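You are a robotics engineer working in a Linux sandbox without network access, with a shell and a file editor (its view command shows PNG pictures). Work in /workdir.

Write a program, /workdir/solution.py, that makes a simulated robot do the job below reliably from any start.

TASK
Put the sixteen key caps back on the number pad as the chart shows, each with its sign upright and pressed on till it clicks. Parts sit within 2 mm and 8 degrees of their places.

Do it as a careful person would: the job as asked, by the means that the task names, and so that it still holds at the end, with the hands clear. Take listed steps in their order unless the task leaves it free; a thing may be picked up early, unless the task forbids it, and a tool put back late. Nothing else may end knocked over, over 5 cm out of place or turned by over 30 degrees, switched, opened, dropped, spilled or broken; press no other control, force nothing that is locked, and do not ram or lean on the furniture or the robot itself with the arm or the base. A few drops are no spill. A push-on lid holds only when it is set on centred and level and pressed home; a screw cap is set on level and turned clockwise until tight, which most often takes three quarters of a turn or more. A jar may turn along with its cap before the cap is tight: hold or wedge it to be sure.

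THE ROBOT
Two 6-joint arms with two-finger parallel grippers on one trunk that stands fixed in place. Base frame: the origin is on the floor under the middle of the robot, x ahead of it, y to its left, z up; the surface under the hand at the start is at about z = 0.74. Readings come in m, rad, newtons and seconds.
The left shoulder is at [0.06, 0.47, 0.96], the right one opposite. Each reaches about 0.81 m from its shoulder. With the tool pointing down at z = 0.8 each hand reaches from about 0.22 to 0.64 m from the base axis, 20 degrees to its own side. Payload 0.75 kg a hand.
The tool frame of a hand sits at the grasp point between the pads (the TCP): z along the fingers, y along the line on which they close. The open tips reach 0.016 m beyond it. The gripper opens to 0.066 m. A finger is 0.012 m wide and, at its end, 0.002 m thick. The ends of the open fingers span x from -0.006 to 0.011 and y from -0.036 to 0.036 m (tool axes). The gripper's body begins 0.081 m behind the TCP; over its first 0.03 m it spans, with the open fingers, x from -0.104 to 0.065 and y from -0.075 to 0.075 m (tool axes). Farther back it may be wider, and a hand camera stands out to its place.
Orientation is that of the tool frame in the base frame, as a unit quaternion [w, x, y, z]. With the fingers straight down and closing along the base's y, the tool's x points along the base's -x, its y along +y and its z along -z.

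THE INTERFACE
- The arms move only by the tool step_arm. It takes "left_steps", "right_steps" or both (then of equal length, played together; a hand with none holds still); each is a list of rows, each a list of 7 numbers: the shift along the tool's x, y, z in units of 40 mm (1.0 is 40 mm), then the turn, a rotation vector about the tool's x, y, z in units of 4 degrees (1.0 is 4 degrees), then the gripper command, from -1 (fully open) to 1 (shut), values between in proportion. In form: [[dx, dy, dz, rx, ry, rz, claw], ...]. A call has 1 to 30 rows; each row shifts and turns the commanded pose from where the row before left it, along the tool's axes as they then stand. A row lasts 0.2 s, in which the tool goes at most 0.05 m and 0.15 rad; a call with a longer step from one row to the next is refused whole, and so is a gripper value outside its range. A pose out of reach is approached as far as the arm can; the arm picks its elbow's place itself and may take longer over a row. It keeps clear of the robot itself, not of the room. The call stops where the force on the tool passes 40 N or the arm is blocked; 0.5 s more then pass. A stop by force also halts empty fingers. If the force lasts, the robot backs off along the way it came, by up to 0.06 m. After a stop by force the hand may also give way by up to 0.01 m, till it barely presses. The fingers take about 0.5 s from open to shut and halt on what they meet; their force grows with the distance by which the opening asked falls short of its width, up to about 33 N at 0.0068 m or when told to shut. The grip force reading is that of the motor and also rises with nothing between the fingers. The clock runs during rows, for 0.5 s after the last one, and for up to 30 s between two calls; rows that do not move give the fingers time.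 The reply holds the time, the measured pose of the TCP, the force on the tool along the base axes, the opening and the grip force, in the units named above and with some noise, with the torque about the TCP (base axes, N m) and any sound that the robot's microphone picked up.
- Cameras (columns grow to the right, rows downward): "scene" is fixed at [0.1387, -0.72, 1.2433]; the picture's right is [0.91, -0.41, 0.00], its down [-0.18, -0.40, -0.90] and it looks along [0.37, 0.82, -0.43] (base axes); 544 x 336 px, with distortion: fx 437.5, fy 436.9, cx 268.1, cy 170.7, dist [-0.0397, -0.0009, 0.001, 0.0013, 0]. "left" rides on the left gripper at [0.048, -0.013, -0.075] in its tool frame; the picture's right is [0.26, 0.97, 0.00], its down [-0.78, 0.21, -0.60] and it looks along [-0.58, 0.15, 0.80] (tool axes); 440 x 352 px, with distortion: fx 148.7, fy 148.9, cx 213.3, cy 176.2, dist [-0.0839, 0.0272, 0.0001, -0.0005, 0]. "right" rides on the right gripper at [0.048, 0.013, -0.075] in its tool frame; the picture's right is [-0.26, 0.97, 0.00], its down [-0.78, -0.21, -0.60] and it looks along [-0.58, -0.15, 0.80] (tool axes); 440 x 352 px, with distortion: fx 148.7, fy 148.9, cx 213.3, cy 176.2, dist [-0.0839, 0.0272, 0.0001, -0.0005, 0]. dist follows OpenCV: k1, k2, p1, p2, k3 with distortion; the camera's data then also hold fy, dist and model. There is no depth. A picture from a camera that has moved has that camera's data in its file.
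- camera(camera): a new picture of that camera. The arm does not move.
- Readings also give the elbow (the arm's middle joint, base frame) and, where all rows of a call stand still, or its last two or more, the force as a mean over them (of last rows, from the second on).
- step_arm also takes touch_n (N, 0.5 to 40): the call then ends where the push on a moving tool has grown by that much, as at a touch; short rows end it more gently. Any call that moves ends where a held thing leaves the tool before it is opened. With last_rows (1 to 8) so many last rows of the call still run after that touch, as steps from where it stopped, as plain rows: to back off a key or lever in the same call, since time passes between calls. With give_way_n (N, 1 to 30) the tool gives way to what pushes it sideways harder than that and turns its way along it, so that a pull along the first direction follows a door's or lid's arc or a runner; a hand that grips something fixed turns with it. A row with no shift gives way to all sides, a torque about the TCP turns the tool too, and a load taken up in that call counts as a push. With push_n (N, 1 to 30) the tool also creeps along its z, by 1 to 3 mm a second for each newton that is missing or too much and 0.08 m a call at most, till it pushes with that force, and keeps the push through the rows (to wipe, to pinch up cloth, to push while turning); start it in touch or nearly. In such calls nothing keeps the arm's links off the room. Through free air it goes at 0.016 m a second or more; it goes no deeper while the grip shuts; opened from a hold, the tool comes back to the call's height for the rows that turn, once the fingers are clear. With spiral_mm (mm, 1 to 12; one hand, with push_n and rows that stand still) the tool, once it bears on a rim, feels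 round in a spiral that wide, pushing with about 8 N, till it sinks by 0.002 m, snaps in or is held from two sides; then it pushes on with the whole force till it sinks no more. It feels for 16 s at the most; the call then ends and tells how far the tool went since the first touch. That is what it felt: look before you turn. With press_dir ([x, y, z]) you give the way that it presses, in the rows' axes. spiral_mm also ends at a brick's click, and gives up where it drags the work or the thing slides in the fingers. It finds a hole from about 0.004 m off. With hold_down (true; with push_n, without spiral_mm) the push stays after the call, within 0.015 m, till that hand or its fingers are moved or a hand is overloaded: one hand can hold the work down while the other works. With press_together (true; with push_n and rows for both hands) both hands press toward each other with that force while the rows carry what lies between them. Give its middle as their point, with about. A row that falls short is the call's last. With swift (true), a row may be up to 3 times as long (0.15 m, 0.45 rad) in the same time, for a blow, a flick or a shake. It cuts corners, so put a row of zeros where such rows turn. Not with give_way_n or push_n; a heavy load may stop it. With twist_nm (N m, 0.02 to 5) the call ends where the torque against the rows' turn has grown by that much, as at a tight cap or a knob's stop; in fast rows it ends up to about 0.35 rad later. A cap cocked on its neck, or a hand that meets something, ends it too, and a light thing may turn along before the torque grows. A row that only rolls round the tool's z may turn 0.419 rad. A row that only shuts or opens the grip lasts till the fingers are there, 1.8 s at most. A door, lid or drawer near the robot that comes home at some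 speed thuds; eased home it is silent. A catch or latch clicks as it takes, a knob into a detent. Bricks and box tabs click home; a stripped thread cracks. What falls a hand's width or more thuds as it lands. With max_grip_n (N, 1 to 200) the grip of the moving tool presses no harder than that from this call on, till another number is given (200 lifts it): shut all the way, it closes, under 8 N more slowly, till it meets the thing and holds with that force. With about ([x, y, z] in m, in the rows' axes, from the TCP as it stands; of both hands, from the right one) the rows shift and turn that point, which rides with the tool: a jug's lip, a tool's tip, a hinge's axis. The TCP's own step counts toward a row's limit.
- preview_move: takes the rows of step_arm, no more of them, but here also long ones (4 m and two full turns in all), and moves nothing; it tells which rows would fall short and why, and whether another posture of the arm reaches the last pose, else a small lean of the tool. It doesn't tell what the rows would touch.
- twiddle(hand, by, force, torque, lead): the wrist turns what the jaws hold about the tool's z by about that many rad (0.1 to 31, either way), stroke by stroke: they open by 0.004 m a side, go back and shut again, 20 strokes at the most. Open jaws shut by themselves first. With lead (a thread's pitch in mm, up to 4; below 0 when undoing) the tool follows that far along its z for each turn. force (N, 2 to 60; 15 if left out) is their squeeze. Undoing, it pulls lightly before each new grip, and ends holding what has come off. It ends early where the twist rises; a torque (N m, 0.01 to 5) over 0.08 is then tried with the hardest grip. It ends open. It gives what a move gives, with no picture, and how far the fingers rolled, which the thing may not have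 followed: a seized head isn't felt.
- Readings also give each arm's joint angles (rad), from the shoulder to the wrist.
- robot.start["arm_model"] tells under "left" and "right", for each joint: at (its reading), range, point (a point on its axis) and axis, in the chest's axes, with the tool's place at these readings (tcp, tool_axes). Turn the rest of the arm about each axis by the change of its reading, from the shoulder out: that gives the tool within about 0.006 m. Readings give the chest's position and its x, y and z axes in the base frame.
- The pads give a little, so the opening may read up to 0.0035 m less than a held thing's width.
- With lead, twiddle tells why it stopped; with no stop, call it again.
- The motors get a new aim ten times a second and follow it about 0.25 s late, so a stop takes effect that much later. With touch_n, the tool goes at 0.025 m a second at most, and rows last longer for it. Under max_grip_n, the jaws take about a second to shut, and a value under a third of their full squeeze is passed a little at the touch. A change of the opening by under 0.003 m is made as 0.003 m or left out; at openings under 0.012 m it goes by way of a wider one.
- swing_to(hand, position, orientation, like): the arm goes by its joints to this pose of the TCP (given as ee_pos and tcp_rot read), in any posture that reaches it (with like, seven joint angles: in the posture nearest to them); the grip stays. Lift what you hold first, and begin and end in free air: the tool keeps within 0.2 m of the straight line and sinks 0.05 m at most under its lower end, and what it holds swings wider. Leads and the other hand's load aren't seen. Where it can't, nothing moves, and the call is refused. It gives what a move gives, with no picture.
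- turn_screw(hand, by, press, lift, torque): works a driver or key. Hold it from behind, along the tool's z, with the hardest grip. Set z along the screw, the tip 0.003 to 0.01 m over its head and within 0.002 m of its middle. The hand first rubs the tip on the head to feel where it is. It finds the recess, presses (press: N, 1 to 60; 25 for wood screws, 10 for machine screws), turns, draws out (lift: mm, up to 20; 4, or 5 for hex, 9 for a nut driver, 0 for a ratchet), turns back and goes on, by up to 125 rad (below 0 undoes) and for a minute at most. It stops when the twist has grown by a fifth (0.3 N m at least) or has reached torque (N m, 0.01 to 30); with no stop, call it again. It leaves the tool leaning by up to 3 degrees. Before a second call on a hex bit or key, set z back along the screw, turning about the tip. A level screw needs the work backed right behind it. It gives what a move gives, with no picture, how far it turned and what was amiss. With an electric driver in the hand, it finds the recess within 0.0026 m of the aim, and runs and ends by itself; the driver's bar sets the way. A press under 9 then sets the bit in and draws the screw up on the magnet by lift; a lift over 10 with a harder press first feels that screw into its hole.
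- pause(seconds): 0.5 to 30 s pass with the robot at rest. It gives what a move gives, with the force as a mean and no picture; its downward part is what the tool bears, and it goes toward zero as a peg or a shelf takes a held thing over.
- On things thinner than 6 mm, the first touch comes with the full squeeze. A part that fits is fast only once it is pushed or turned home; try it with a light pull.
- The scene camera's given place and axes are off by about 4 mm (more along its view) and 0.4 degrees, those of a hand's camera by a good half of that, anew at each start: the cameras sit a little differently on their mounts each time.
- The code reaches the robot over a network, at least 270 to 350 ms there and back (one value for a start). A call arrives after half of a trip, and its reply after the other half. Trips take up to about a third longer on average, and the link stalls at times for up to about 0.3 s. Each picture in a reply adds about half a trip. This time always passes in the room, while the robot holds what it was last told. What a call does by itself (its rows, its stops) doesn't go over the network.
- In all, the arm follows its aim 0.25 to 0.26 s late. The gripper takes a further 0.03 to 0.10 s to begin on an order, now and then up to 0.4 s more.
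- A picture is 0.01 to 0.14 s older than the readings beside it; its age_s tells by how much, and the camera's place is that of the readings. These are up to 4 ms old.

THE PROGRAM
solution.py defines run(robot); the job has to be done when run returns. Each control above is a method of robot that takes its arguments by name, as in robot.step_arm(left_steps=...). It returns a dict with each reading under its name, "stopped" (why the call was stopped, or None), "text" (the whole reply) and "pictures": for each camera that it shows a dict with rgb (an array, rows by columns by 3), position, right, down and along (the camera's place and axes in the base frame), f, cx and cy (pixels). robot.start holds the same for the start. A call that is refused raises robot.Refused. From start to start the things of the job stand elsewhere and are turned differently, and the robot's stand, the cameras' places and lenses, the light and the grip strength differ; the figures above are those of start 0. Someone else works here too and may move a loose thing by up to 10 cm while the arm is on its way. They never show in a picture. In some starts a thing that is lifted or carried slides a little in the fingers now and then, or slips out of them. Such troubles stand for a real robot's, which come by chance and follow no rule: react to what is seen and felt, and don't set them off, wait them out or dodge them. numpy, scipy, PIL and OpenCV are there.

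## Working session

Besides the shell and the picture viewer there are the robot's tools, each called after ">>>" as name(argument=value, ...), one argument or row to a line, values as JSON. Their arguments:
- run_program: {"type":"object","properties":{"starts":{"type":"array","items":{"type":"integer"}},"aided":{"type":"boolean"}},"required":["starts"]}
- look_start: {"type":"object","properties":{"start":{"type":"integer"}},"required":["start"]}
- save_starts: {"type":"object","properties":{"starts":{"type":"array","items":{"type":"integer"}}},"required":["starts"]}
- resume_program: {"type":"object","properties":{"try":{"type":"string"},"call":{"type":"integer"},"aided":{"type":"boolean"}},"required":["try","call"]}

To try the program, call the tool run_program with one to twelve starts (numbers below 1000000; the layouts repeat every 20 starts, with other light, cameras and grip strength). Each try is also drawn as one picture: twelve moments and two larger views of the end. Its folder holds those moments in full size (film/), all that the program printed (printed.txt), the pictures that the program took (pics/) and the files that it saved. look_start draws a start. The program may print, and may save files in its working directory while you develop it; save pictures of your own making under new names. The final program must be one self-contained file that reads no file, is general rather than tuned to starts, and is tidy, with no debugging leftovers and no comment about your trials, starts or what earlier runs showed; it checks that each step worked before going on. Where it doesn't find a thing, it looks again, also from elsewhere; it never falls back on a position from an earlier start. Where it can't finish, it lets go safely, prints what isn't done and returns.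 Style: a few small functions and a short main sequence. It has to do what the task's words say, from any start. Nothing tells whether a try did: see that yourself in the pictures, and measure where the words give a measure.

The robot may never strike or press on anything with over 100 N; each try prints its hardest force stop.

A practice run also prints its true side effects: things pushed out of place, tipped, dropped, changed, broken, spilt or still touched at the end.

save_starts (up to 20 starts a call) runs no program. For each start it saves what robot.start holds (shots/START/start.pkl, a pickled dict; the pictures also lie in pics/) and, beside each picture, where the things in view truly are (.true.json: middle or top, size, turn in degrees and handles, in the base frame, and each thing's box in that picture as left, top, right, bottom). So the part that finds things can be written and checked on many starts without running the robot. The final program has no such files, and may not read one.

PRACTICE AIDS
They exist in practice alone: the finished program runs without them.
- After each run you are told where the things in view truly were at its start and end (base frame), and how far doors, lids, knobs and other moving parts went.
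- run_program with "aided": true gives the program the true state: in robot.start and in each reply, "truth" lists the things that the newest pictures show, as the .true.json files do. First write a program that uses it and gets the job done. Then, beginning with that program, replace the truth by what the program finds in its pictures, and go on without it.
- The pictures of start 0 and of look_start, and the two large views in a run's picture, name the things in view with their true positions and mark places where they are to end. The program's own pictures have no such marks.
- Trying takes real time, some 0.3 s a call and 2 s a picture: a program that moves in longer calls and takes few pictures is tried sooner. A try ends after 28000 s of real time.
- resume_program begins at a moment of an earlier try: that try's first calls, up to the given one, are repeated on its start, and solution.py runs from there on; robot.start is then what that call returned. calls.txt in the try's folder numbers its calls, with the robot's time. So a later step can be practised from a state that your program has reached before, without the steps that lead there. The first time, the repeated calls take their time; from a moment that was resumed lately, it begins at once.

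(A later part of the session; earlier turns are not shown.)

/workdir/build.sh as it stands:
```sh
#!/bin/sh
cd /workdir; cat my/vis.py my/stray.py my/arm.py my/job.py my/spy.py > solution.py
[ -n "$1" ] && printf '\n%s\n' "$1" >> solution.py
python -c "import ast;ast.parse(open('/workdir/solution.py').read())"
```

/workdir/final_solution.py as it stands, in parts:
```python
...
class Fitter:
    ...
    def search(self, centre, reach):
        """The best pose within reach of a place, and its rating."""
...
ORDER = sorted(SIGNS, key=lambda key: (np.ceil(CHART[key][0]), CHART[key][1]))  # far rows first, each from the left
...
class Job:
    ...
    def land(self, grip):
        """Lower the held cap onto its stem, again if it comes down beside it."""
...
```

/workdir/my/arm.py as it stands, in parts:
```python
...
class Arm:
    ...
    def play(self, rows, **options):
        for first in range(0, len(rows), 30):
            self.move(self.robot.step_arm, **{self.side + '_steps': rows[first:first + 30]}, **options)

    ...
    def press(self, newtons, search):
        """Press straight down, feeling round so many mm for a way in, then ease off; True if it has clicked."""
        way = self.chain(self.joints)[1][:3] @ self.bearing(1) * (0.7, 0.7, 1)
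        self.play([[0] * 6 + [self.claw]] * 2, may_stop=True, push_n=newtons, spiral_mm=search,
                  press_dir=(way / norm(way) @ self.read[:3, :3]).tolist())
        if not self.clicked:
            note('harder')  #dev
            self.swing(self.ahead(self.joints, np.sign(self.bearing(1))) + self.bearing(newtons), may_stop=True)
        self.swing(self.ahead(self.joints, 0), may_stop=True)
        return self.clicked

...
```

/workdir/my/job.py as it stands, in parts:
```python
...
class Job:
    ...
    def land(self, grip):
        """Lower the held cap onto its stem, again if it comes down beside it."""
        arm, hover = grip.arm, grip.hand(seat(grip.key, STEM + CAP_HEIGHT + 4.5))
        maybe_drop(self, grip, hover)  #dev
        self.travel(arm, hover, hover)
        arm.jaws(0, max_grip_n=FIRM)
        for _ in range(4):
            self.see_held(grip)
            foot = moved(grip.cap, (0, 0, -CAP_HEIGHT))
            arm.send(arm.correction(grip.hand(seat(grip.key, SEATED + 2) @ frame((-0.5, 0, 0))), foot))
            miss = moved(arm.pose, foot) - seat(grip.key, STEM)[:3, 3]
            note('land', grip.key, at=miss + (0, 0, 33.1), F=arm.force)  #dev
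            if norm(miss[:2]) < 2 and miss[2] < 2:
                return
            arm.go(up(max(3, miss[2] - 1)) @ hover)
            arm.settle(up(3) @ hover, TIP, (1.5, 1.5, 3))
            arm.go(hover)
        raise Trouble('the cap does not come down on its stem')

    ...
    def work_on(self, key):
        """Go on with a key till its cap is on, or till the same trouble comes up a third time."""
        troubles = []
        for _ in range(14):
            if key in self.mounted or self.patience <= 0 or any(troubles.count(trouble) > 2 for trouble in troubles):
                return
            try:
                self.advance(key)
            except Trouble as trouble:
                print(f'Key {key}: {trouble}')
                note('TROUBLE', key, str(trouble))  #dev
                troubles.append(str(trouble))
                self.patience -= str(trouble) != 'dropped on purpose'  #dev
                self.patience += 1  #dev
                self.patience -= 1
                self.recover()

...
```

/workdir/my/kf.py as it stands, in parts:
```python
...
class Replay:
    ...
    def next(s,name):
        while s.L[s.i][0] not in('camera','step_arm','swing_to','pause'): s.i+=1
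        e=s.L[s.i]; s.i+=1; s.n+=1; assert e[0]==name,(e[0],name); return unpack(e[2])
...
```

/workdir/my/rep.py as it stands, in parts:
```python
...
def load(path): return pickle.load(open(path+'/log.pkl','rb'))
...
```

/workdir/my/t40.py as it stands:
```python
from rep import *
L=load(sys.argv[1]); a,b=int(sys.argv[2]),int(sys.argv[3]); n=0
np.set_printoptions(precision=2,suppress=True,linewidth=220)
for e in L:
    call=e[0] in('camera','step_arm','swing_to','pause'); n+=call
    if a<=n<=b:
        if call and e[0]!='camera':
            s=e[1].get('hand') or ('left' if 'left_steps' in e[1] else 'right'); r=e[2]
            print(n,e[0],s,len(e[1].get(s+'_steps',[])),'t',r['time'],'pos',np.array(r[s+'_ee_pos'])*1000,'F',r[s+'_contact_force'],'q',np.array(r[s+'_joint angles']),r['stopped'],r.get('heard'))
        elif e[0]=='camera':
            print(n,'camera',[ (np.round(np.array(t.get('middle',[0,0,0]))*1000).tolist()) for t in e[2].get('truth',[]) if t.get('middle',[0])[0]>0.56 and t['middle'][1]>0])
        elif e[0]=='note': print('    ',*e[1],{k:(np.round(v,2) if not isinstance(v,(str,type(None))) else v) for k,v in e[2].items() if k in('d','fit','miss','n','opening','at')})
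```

```bash
cd /workdir/my; python t40.py ../runs/032_start50 362 380 | cut -c1-330; grep -h -E "(land|pressed) 0" ../runs/032_start*/notes.txt ../runs/02[678]_start*/notes.txt | cut -c1-100; cat presses.py | head -40
```

```text
362 step_arm left 11 t 654.5 pos [500.7  88.5 806.5] F [-3.0, 4.6, 1.8] q [ 0.87  0.77  0.    1.4  -0.81  0.7  -1.75] None None
     go left {'miss': array([0.68, 2.61, 0.98])}
363 camera []
     pad {'d': array([ 0.12, -0.2 , -0.72, -0.09, -0.35,  0.16]), 'fit': np.float64(0.97), 'n': np.int64(335)}
     cap 0 {'d': array([-0.  , -0.48,  0.  ,  0.  ,  0.  , -0.56]), 'at': array([ -2.43, 146.58,  10.  ,   0.  ,   0.  ,  -0.54]), 'fit': np.float64(0.96)}
364 step_arm left 5 t 657.7 pos [513.   87.2 765.6] F [-9.0, 6.4, 12.2] q [ 0.86  0.87  0.    1.35 -0.87  0.65 -1.7 ] None None
     go left {'miss': array([-0.49,  3.01, -3.69])}
     touch {}
365 step_arm left 2 t 658.9 pos [511.2  89.8 772.2] F [3.6, -5.1, -3.6] q [ 0.85  0.85  0.    1.36 -0.84  0.66 -1.74] None None
     go left {'miss': array([1.74, 0.42, 2.51])}
366 step_arm left 2 t 661.4 pos [512.   88.8 772.7] F [-1.1, -0.3, -0.3] q [ 0.85  0.85  0.    1.36 -0.84  0.66 -1.73] None None
     shut {'opening': np.float64(33.4)}
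367 step_arm left 3 t 662.8 pos [512.   89.4 807.4] F [0.4, -0.2, -3.1] q [ 0.85  0.79  0.    1.35 -0.78  0.71 -1.81] None None
     go left {'miss': array([-0.04,  0.12,  2.34])}
368 camera []
     pad {'d': array([-0.15, -0.5 , -3.42, -0.18, -0.09,  0.09]), 'fit': np.float64(0.93), 'n': np.int64(328)}
     held {'opening': np.float64(33.4)}
369 step_arm left 10 t 666.4 pos [476.  -35.3 797.5] F [-1.3, 0.7, 1.3] q [ 1.05  1.15  0.    0.67 -0.66  1.08 -1.88] None None
     go left {'miss': array([-0.58,  1.46,  2.89])}
370 step_arm left 2 t 667.7 pos [477.  -36.2 800. ] F [-4.4, 7.5, 1.4] q [ 1.05  1.15  0.    0.65 -0.65  1.09 -1.88] None None
371 camera []
     pad {'d': array([ 0.07, -0.3 , -0.15,  0.05, -0.15,  0.27]), 'fit': np.float64(0.98), 'n': np.int64(461)}
     held {'opening': np.float64(32.8)}
372 step_arm left 1 t 669.4 pos [475.3 -34.2 793.3] F [1.0, 0.8, 5.6] q [ 1.05  1.16  0.    0.66 -0.66  1.09 -1.88] None snap
     land 0 {'at': array([-0.29,  0.36, 30.5 ])}
373 step_arm left 2 t 687.0 pos [470.6 -29.2 793.4] F [4.3, -8.6, 10.2] q [ 1.06  1.11  0.    0.77 -0.7   1.04 -1.82] None None
374 swing_to left 0 t 688.1 pos [470.6 -29.5 793.3] F [-0.7, 0.7, 0.3] q [ 1.06  1.11  0.    0.77 -0.7   1.04 -1.82] None None
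     pressed 0 {'at': array([-4.81,  5.55, 30.46])}
375 step_arm left 2 t 689.9 pos [470.7 -29.7 794.2] F [-4.1, 4.7, 0.6] q [ 1.06  1.11  0.    0.76 -0.7   1.04 -1.82] None None
376 step_arm left 4 t 691.5 pos [455.8 -30.8 810.7] F [4.4, -9.0, -3.5] q [ 1.08  1.04  0.    0.85 -0.71  1.04 -1.8 ] None None
     go left {'miss': array([ 0.1 ,  0.93, -0.86])}
377 step_arm left 2 t 693.0 pos [455.8 -30.4 810.9] F [0.2, -0.3, -0.7] q [ 1.08  1.04  0.    0.84 -0.71  1.05 -1.8 ] None None
378 camera []
     pad {'d': array([-4.12,  5.11, -0.69, -0.15, -0.5 , -0.45]), 'fit': np.float64(0.93), 'n': np.int64(539)}
     seated 0 {'d': array([-0.97,  0.44,  0.02,  0.01, -0.02,  0.24]), 'fit': np.float64(0.84)}
379 step_arm left 9 t 698.2 pos [563.3  47.2 803.6] F [-3.1, 1.5, 0.9] q [ 0.78  1.    0.    0.89 -0.37  0.82 -2.51] None None
     go left {'miss': array([0.17, 1.33, 0.78])}
380 camera []
     pad {'d': array([-0.06,  2.48,  1.34, -0.36, -0.96, -0.01]), 'fit': np.float64(0.96), 'n': np.int64(168)}
     cap Del {'d': array([ 1.05, -0.68,  0.  ,  0.  ,  0.  ,  1.84]), 'at': array([65.05, 92.48, 10.  ,  0.  ,  0.  ,  0.44]), 'fit': np.float64(0.89)}
[354] land 0 at=[-0.6  -0.12 32.04] F=4.4
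[356] pressed 0 at=[-0.64  0.41 29.49] F=1.8 clicked=True
[381] land 0 at=[ 0.24 -0.58 32.61] F=3.6
[383] pressed 0 at=[-0.02  0.25 29.91] F=-1.0 clicked=True
[351] land 0 at=[ 0.03  0.01 30.65] F=0.9
[353] pressed 0 at=[-0.42  0.43 30.02] F=-1.7 clicked=True
[356] land 0 at=[ 0.09 -0.26 31.27] F=3.2
[358] pressed 0 at=[-0.08  0.34 30.68] F=-1.4 clicked=True
[393] land 0 at=[-0.06 -0.23 32.92] F=2.5
[395] pressed 0 at=[-0.54  1.46 30.66] F=-1.9 clicked=True
[359] land 0 at=[ 0.6  -1.17 33.9 ] F=0.6
[361] pressed 0 at=[-0.1   0.99 29.85] F=-0.4 clicked=True
[360] land 0 at=[ 0.01 -0.38 32.38] F=1.4
[362] pressed 0 at=[ 0.14 -0.03 30.33] F=-0.9 clicked=True
[372] land 0 at=[-0.29  0.36 30.5 ] F=5.6
[374] pressed 0 at=[-4.81  5.55 30.46] F=0.3 clicked=True
[349] land 0 at=[-0.32 -0.43 32.68] F=3.1
[351] pressed 0 at=[-0.35  0.58 29.6 ] F=-1.1 clicked=True
[357] land 0 at=[ 1.05 -2.35 35.54] F=4.7
[361] land 0 at=[-0.24  0.05 31.52] F=3.5
[363] pressed 0 at=[-0.11  0.73 30.68] F=-1.5 clicked=True
[363] land 0 at=[ 1.32 -3.27 35.79] F=1.2
[368] land 0 at=[ 0.98 -1.15 32.98] F=3.0
[370] pressed 0 at=[ 0.22  0.39 29.22] F=0.0 clicked=True
[392] land 0 at=[-0.22 -0.59 33.4 ] F=0.6
[394] pressed 0 at=[-0.13  0.17 29.75] F=0.8 clicked=True
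[540] land 0 at=[ 0.21  2.46 35.48] F=0.7
[544] land 0 at=[ 0.37  1.38 34.18] F=4.8
[546] pressed 0 at=[ 0.49 -1.08 30.35] F=-1.0 clicked=True
[1547] land 0 at=[ 1.04 -0.89 31.69] F=3.9
[1549] pressed 0 at=[-0.12  0.62 28.98] F=-1.2 clicked=True
[1055] land 0 at=[ 0.76 -1.76 34.29] F=1.1
[1057] pressed 0 at=[ 0.65  0.82 29.62] F=1.0 clicked=True
[3988] land 0 at=[ 1.72  2.89 40.04] F=9.2
[802] land 0 at=[ 0.39 -0.17 33.18] F=1.9
[804] pressed 0 at=[ 0.81  0.09 31.13] F=0.2 clicked=True
[557] land 0 at=[ 0.44 -0.29 33.02] F=1.5
[559] pressed 0 at=[ 1.11  0.85 30.94] F=0.7 clicked=True
[288] land 0 at=[ 0.64 -1.69 33.6 ] F=3.6
[290] pressed 0 at=[-0.19  0.8  29.35] F=-1.2 clicked=True
[476] land 0 at=[-0.07 -0.63 33.1 ] F=2.7
[478] pressed 0 at=[-0.51  0.97 30.06] F=-1.3 clicked=True
[258] land 0 at=[-0.11  0.   32.5 ] F=3.6
[260] pressed 0 at=[-0.26  0.01 31.5 ] F=1.4 clicked=True
[461] land 0 at=[ 0.36  0.17 31.78] F=1.6
[463] pressed 0 at=[ 0.31  0.27 29.93] F=-0.7 clicked=True
[371] land 0 at=[-0.45 -0.64 31.45] F=2.8
[373] pressed 0 at=[-0.6   0.14 29.04] F=-0.9 clicked=True
[350] land 0 at=[ 1.81 -3.96 33.9 ] F=2.9
[355] land 0 at=[ 0.19 -0.33 30.18] F=3.5
[357] pressed 0 at=[ 0.01  0.14 29.  ] F=0.7 clicked=True
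[453] land 0 at=[ 0.04  0.03 30.77] F=2.4
[455] pressed 0 at=[ 0.15  0.03 29.81] F=-0.4 clicked=True
[792] land 0 at=[-0.39 -0.2  31.88] F=3.8
[794] pressed 0 at=[-0.36  0.22 30.2 ] F=0.9 clicked=True
[257] land 0 at=[-0.28 -0.18 32.28] F=0.8
[259] pressed 0 at=[-0.26 -0.05 30.27] F=-0.2 clicked=True
[353] land 0 at=[ 0.22 -1.46 32.73] F=7.0
[355] pressed 0 at=[-0.2   0.58 29.38] F=-2.0 clicked=True
[392] land 0 at=[-0.07  1.6  33.66] F=3.8
[394] pressed 0 at=[-0.18  0.51 30.24] F=-2.3 clicked=True
[318] land 0 at=[ 0.3  -2.16 33.84] F=4.1
[323] land 0 at=[-0.53  0.55 31.88] F=4.1
[325] pressed 0 at=[-0.28  0.33 29.36] F=-1.7 clicked=True
[241] land 0 at=[ 0.36 -1.09 34.16] F=0.9
[243] pressed 0 at=[-0.77  0.86 30.4 ] F=-1.6 clicked=True
[203] land 0 at=[-0.7  -1.23 32.47] F=4.1
[205] pressed 0 at=[-0.11  0.13 28.84] F=0.0 clicked=True
from rep import *
import re
R=[]
for run in sys.argv[1:]:
    n=0; t=0; share=0
    for e in load(run):
        if e[0] in('camera','step_arm','swing_to','pause'):
            n+=1
            if 'spiral_mm' in e[1]:
                side='right' if 'right_steps' in e[1] else 'left'
                m=re.search(r'first touch: \[(.*?)\]',e[2]['text'])
                went=np.array(eval(m.group(1)))*1000 if m else np.zeros(3)*np.nan
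                F=np.array(e[2].get(side+'_mean force',[np.nan]*3))
                R.append(dict(run=run[-2:],n=n,side=side[0],share=share,snap=bool(e[2].get('heard')),went=went,F=F,t=e[2]['time']-t,key=land[0],land=land[1],tip=tip))
            t=e[2].get('time',0) or t
        if e[0]=='note' and e[1][0]=='land': land=(e[1][1],e[2]['at'],e[2]['F'])
        if e[0]=='note' and e[1][0]=='way': share=e[2]['share']
        if e[0]=='note' and e[1][0]=='shut': tip=e[2]['tip']
        if e[0]=='note' and e[1][0]=='pressed': R[-1]['ok']=e[2]['clicked']; R[-1]['end']=e[2]['at']
for r in R:
    if not r['snap'] or r['t']>11: print(*(f'{k}={np.round(v,1) if not isinstance(v,(str,bool)) else v}' for k,v in r.items()))
for s in sorted({r['share'] for r in R}):
    ok=[r for r in R if r['snap'] and r['side']=='r' and r['share']==s]
    print(s,len(ok),'went',np.nanmean([r['went'] for r in ok],0),'F',np.nanmean([r['F'] for r in ok],0),np.nanstd([r['F'] for r in ok],0),'land',np.mean([r['land'] for r in ok],0),np.std([r['land'] for r in ok],0),'end',np.mean([r['end'] for r in ok],0),'t',np.percentile([r['t'] for r in ok],[25,50,75,90]))
```

```bash
cd /workdir/my; cat > t51.py <<'E'
from rep import *
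import re
R=[]
for run in sys.argv[1:]:
    n=0; t=0
    for e in load(run):
        if e[0] in('camera','step_arm','swing_to','pause'):
            n+=1
            if 'spiral_mm' in e[1]:
                side='right' if 'right_steps' in e[1] else 'left'
                m=re.search(r'first touch: \[(.*?)\]',e[2]['text'])
                went=np.array(eval(m.group(1)))*1000 if m else np.zeros(3)*np.nan
                F=np.array(e[2].get(side+'_mean force',[np.nan]*3))
                R.append(dict(run=run[-2:],n=n,side=side[0],pre=pre,snap=bool(e[2].get('heard')),went=went,F=F,t=e[2]['time']-t,key=land[0],land=land[1],tip=tip,touch=touch,op=op,stop=str(e[2]['stopped'])[28:60]))
            pre=bool(e[2].get('heard'))
            t=e[2].get('time',0) or t
        if e[0]=='note' and e[1][0]=='land': land=(e[1][1],e[2]['at'],e[2]['F'])
        if e[0]=='note' and e[1][0]=='shut': tip=e[2]['tip']; op=e[2]['opening']
        if e[0]=='note' and e[1][0]=='touch': touch=e[2]['tip'][2]
        if e[0]=='note' and e[1][0]=='pressed': R[-1]['ok']=e[2]['clicked']; R[-1]['end']=e[2]['at']
for r in R:
    if not r['snap'] or r['t']>12: print(*(f'{k}={np.round(v,1) if not isinstance(v,(str,bool)) else v}' for k,v in r.items()))
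ok=[r for r in R if r['snap'] and r['side']=='r' and 'end' in r]
print(len(R),len(ok),'went',np.nanmean([r['went'] for r in ok],0),'F',np.nanmean([r['F'] for r in ok],0),np.nanstd([r['F'] for r in ok],0),'land',np.mean([r['land'] for r in ok],0),np.std([r['land'] for r in ok],0),'end',np.mean([r['end'] for r in ok],0),np.std([r['end'] for r in ok],0),'t',np.percentile([r['t'] for r in ok],[25,50,75,90]))
for k in ORDER: print(k,np.round(np.mean([r['touch'] for r in R if r['key']==k]),1),end='; ')
E
python t51.py ../runs/032_start* ../runs/02[678]_start*
```

```text
run=43 n=177 side=r pre=False snap=False went=[nan nan nan] F=[-4.1 -4.7  4.6] t=1.4 key=4 land=[ 0.5  0.1 33. ] tip=[ 0.7 -0.1  0.5] touch=1.2 op=14.4 stop=): the held thing left the tool; ok=False end=[ 6.4 -4.6 32. ]
run=43 n=197 side=r pre=False snap=True went=[-0.1  0.  -0.2] F=[-1.2 -1.   9.4] t=18.1 key=4 land=[ 0.5  0.1 33. ] tip=[ 0.7 -0.1  0.5] touch=1.2 op=14.4 stop=
run=44 n=39 side=r pre=False snap=False went=[-0.4 -0.2 -2.9] F=[-2.8 -1.7  9.5] t=8.7 key=/ land=[-0.4 -0.5 31.8] tip=[ 0.  -1.5 -0.5] touch=0.3 op=14.9 stop=): it sank and bears again, or i ok=True end=[-1.  -0.6 29.2]
run=44 n=94 side=r pre=False snap=True went=[-4.3 -3.1 -4.9] F=[2.7 1.8 8.9] t=13.3 key=- land=[ 0.9  1.3 33.7] tip=[0.1 0.7 0.8] touch=0.5 op=14.4 stop=): it sank and bears again, or i ok=True end=[-0.6 -0.7 29.5]
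run=46 n=390 side=r pre=False snap=False went=[ 0.  -0.2 -2.1] F=[-1.5 -1.6  9.7] t=7.6 key=Del land=[ 0.4  0.1 33.7] tip=[0.2 0.9 0.4] touch=1.5 op=14.8 stop=): it sank and bears again, or i ok=False end=[ 1.1  0.3 31. ]
run=46 n=410 side=r pre=False snap=False went=[-0.5 -0.2 -2.2] F=[-1.  -0.4  9.8] t=8.3 key=Del land=[-0.2 -0.  33.2] tip=[ 0.2 -1.7  0.4] touch=2.1 op=14.8 stop=): it sank and bears again, or i ok=False end=[ 0.7  0.1 30.8]
run=47 n=46 side=r pre=False snap=False went=[-1.8 -1.8 -2.8] F=[-0.1  0.7  9.4] t=8.1 key=/ land=[ 0.3  1.5 33. ] tip=[ 1.6 -0.3  0. ] touch=1.4 op=14.9 stop=): it sank and bears again, or i ok=False end=[-0.3 -0.  29.2]
run=47 n=275 side=r pre=False snap=False went=[ 0.4 -0.2 -2.3] F=[ 0.2 -0.9  9.7] t=7.9 key=6 land=[ 0.   0.5 33.7] tip=[1.8 3.  0.9] touch=1.6 op=14.6 stop=): it sank and bears again, or i ok=False end=[ 1.7  1.1 31.5]
run=50 n=373 side=l pre=True snap=False went=[-4.4  5.1 -0.3] F=[ 2.8 -3.5  9.1] t=17.6 key=0 land=[-0.3  0.4 30.5] tip=[-1.  -1.3  0.5] touch=2.7 op=33.4 stop= ok=True end=[-4.8  5.5 30.5]
run=54 n=421 side=r pre=False snap=False went=[-1.7 -1.1 -2. ] F=[-0.3 -0.9 10. ] t=17.6 key=Del land=[-1.1  0.4 31.7] tip=[-1.7  0.1 -0. ] touch=0.6 op=14.7 stop= ok=False end=[-2.9 -0.6 29.7]
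run=t5 n=155 side=r pre=False snap=False went=[-1.2 -0.6 -2.8] F=[5.2 3.6 9.1] t=12.5 key=- land=[ 1.7 -0.8 34.4] tip=[ 1.  -0.2  0.6] touch=-0.2 op=14.5 stop=): it sank and bears again, or i ok=False end=[ 1.7 -1.  30.8]
run=t5 n=326 side=r pre=False snap=False went=[-0.6  0.  -2.2] F=[-1.2  0.1  9.5] t=6.8 key=- land=[ 1.7 -0.5 32.8] tip=[0.9 1.1 0.5] touch=-0.1 op=16.2 stop=): it sank and bears again, or i ok=True end=[ 2.3  0.4 30. ]
run=t6 n=3431 side=r pre=False snap=False went=[-0.1 -1.6 -2.9] F=[0.4 0.  9.7] t=10.1 key=3 land=[ 1.1  1.1 33. ] tip=[0.3 0.1 0.9] touch=0.9 op=14.4 stop=): it sank and bears again, or i ok=False end=[ 3.4 -0.6 30.9]
run=t7 n=39 side=r pre=False snap=True went=[-4.  -3.2 -4.4] F=[3.3 2.4 8.9] t=14.2 key=/ land=[ 1.2  1.1 33.9] tip=[-0.1 -0.4  0.8] touch=0.2 op=20.3 stop=): it sank and bears again, or i ok=True end=[-1.  -1.5 30.5]
run=t7 n=573 side=r pre=False snap=False went=[-1.9  0.  -0.8] F=[ 1.3 -1.5  9.4] t=18.1 key=2 land=[ 1.6 -0.3 32.5] tip=[-0.9 -1.   0.2] touch=2.5 op=21.9 stop= ok=False end=[ 0.8 -0.2 30.9]
run=t8 n=157 side=r pre=False snap=False went=[-0.1  0.  -2.5] F=[-1.7 -0.9  9.7] t=6.2 key=- land=[ 1.3  1.2 34.2] tip=[1.5 0.5 1.2] touch=-0.1 op=20.2 stop=): it sank and bears again, or i ok=False end=[ 4.   0.4 31.8]
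run=t8 n=197 side=r pre=False snap=True went=[-0.2  0.1 -0.1] F=[-0.8 -0.9  9.8] t=17.8 key=- land=[ 1.3  1.2 34.2] tip=[1.5 0.5 1.2] touch=-0.1 op=20.2 stop=
run=22 n=130 side=r pre=False snap=False went=[ 0.2 -0.2 -2.5] F=[-2.8 -1.7 10. ] t=10.7 key=- land=[-1.1 -0.5 32.6] tip=[0.3 0.7 0.9] touch=-0.1 op=14.6 stop=): it sank and bears again, or i ok=False end=[ 1.4  0.6 29.7]
403 362 went [-1.34 -1.22 -2.75] F [-2.04 -1.18  8.58] [1.29 1.17 1.01] land [ 0.1   0.45 32.79] [0.61 0.63 0.98] end [-0.14 -0.18 30.06] [0.56 0.39 0.59] t [2.3  6.6  6.9  7.09]
/ 0.0; * 0.1; - 0.1; 7 0.7; 8 0.2; 9 0.2; 4 0.3; 5 0.6; 6 0.9; + 0.7; 1 1.1; 2 0.9; 3 1.1; 0 1.1; Del 1.3; Enter 0.7; 
```

```bash
cd /workdir/my; python - <<'E'
s=open('arm.py').read()
old='''        self.play([[0] * 6 + [self.claw]] * 2, may_stop=True, push_n=newtons, spiral_mm=search,
                  press_dir=(way / norm(way) @ self.read[:3, :3]).tolist())
'''
new='''        if not self.clicked:
            self.play([[0] * 6 + [self.claw]] * 2, may_stop=True, push_n=newtons, spiral_mm=search,
                      press_dir=(way / norm(way) @ self.read[:3, :3]).tolist())
'''
assert old in s; s=s.replace(old,new); open('arm.py','w').write(s)
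s=open('job.py').read()
old="            if norm(miss[:2]) < 2 and miss[2] < 2:\n"
new="            if arm.clicked or (norm(miss[:2]) < 2 and miss[2] < 2):\n"
assert old in s; s=s.replace(old,new)
old='''till the same trouble comes up a third time."""'''
new='''till the same trouble comes up a fourth time."""'''
assert old in s; s=s.replace(old,new)
old="troubles.count(trouble) > 2"; assert old in s; s=s.replace(old,"troubles.count(trouble) > 3")
open('job.py','w').write(s)
E
cat heard.py; cat > t52.py <<'E'
from rep import *
import collections,glob
C=collections.Counter()
for run in sys.argv[1:]:
    last=None; L=load(run)
    for i,e in enumerate(L):
        if e[0] in('step_arm','swing_to') and e[2].get('heard'):
            nxt=next((x[1][0] for x in L[i+1:] if x[0]=='note' and x[1][0] not in('go','REPLY','pad')),None)
            C[(str(e[2]['heard']),'spiral' if 'spiral_mm' in e[1] else e[0],nxt)]+=1
for k,v in C.most_common(): print(v,k)
E
python t52.py ../runs/032_start* ../runs/02[678]_start*; cd ..; ./build.sh
```

```text
from rep import *
n=0
for e in load(sys.argv[1]):
    if e[0] in('camera','step_arm','swing_to','pause'):
        n+=1
        if e[2].get('heard'): print(n,e[0],e[2]['heard'],e[2]['time'],{k:(len(v) if k.endswith('steps') else '') for k,v in e[1].items()})
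387 ('snap', 'spiral', 'pressed')
2 ('snap', 'spiral', 'home')
2 ('snap', 'swing_to', 'pressed')
1 ('snap', 'step_arm', 'land')
```

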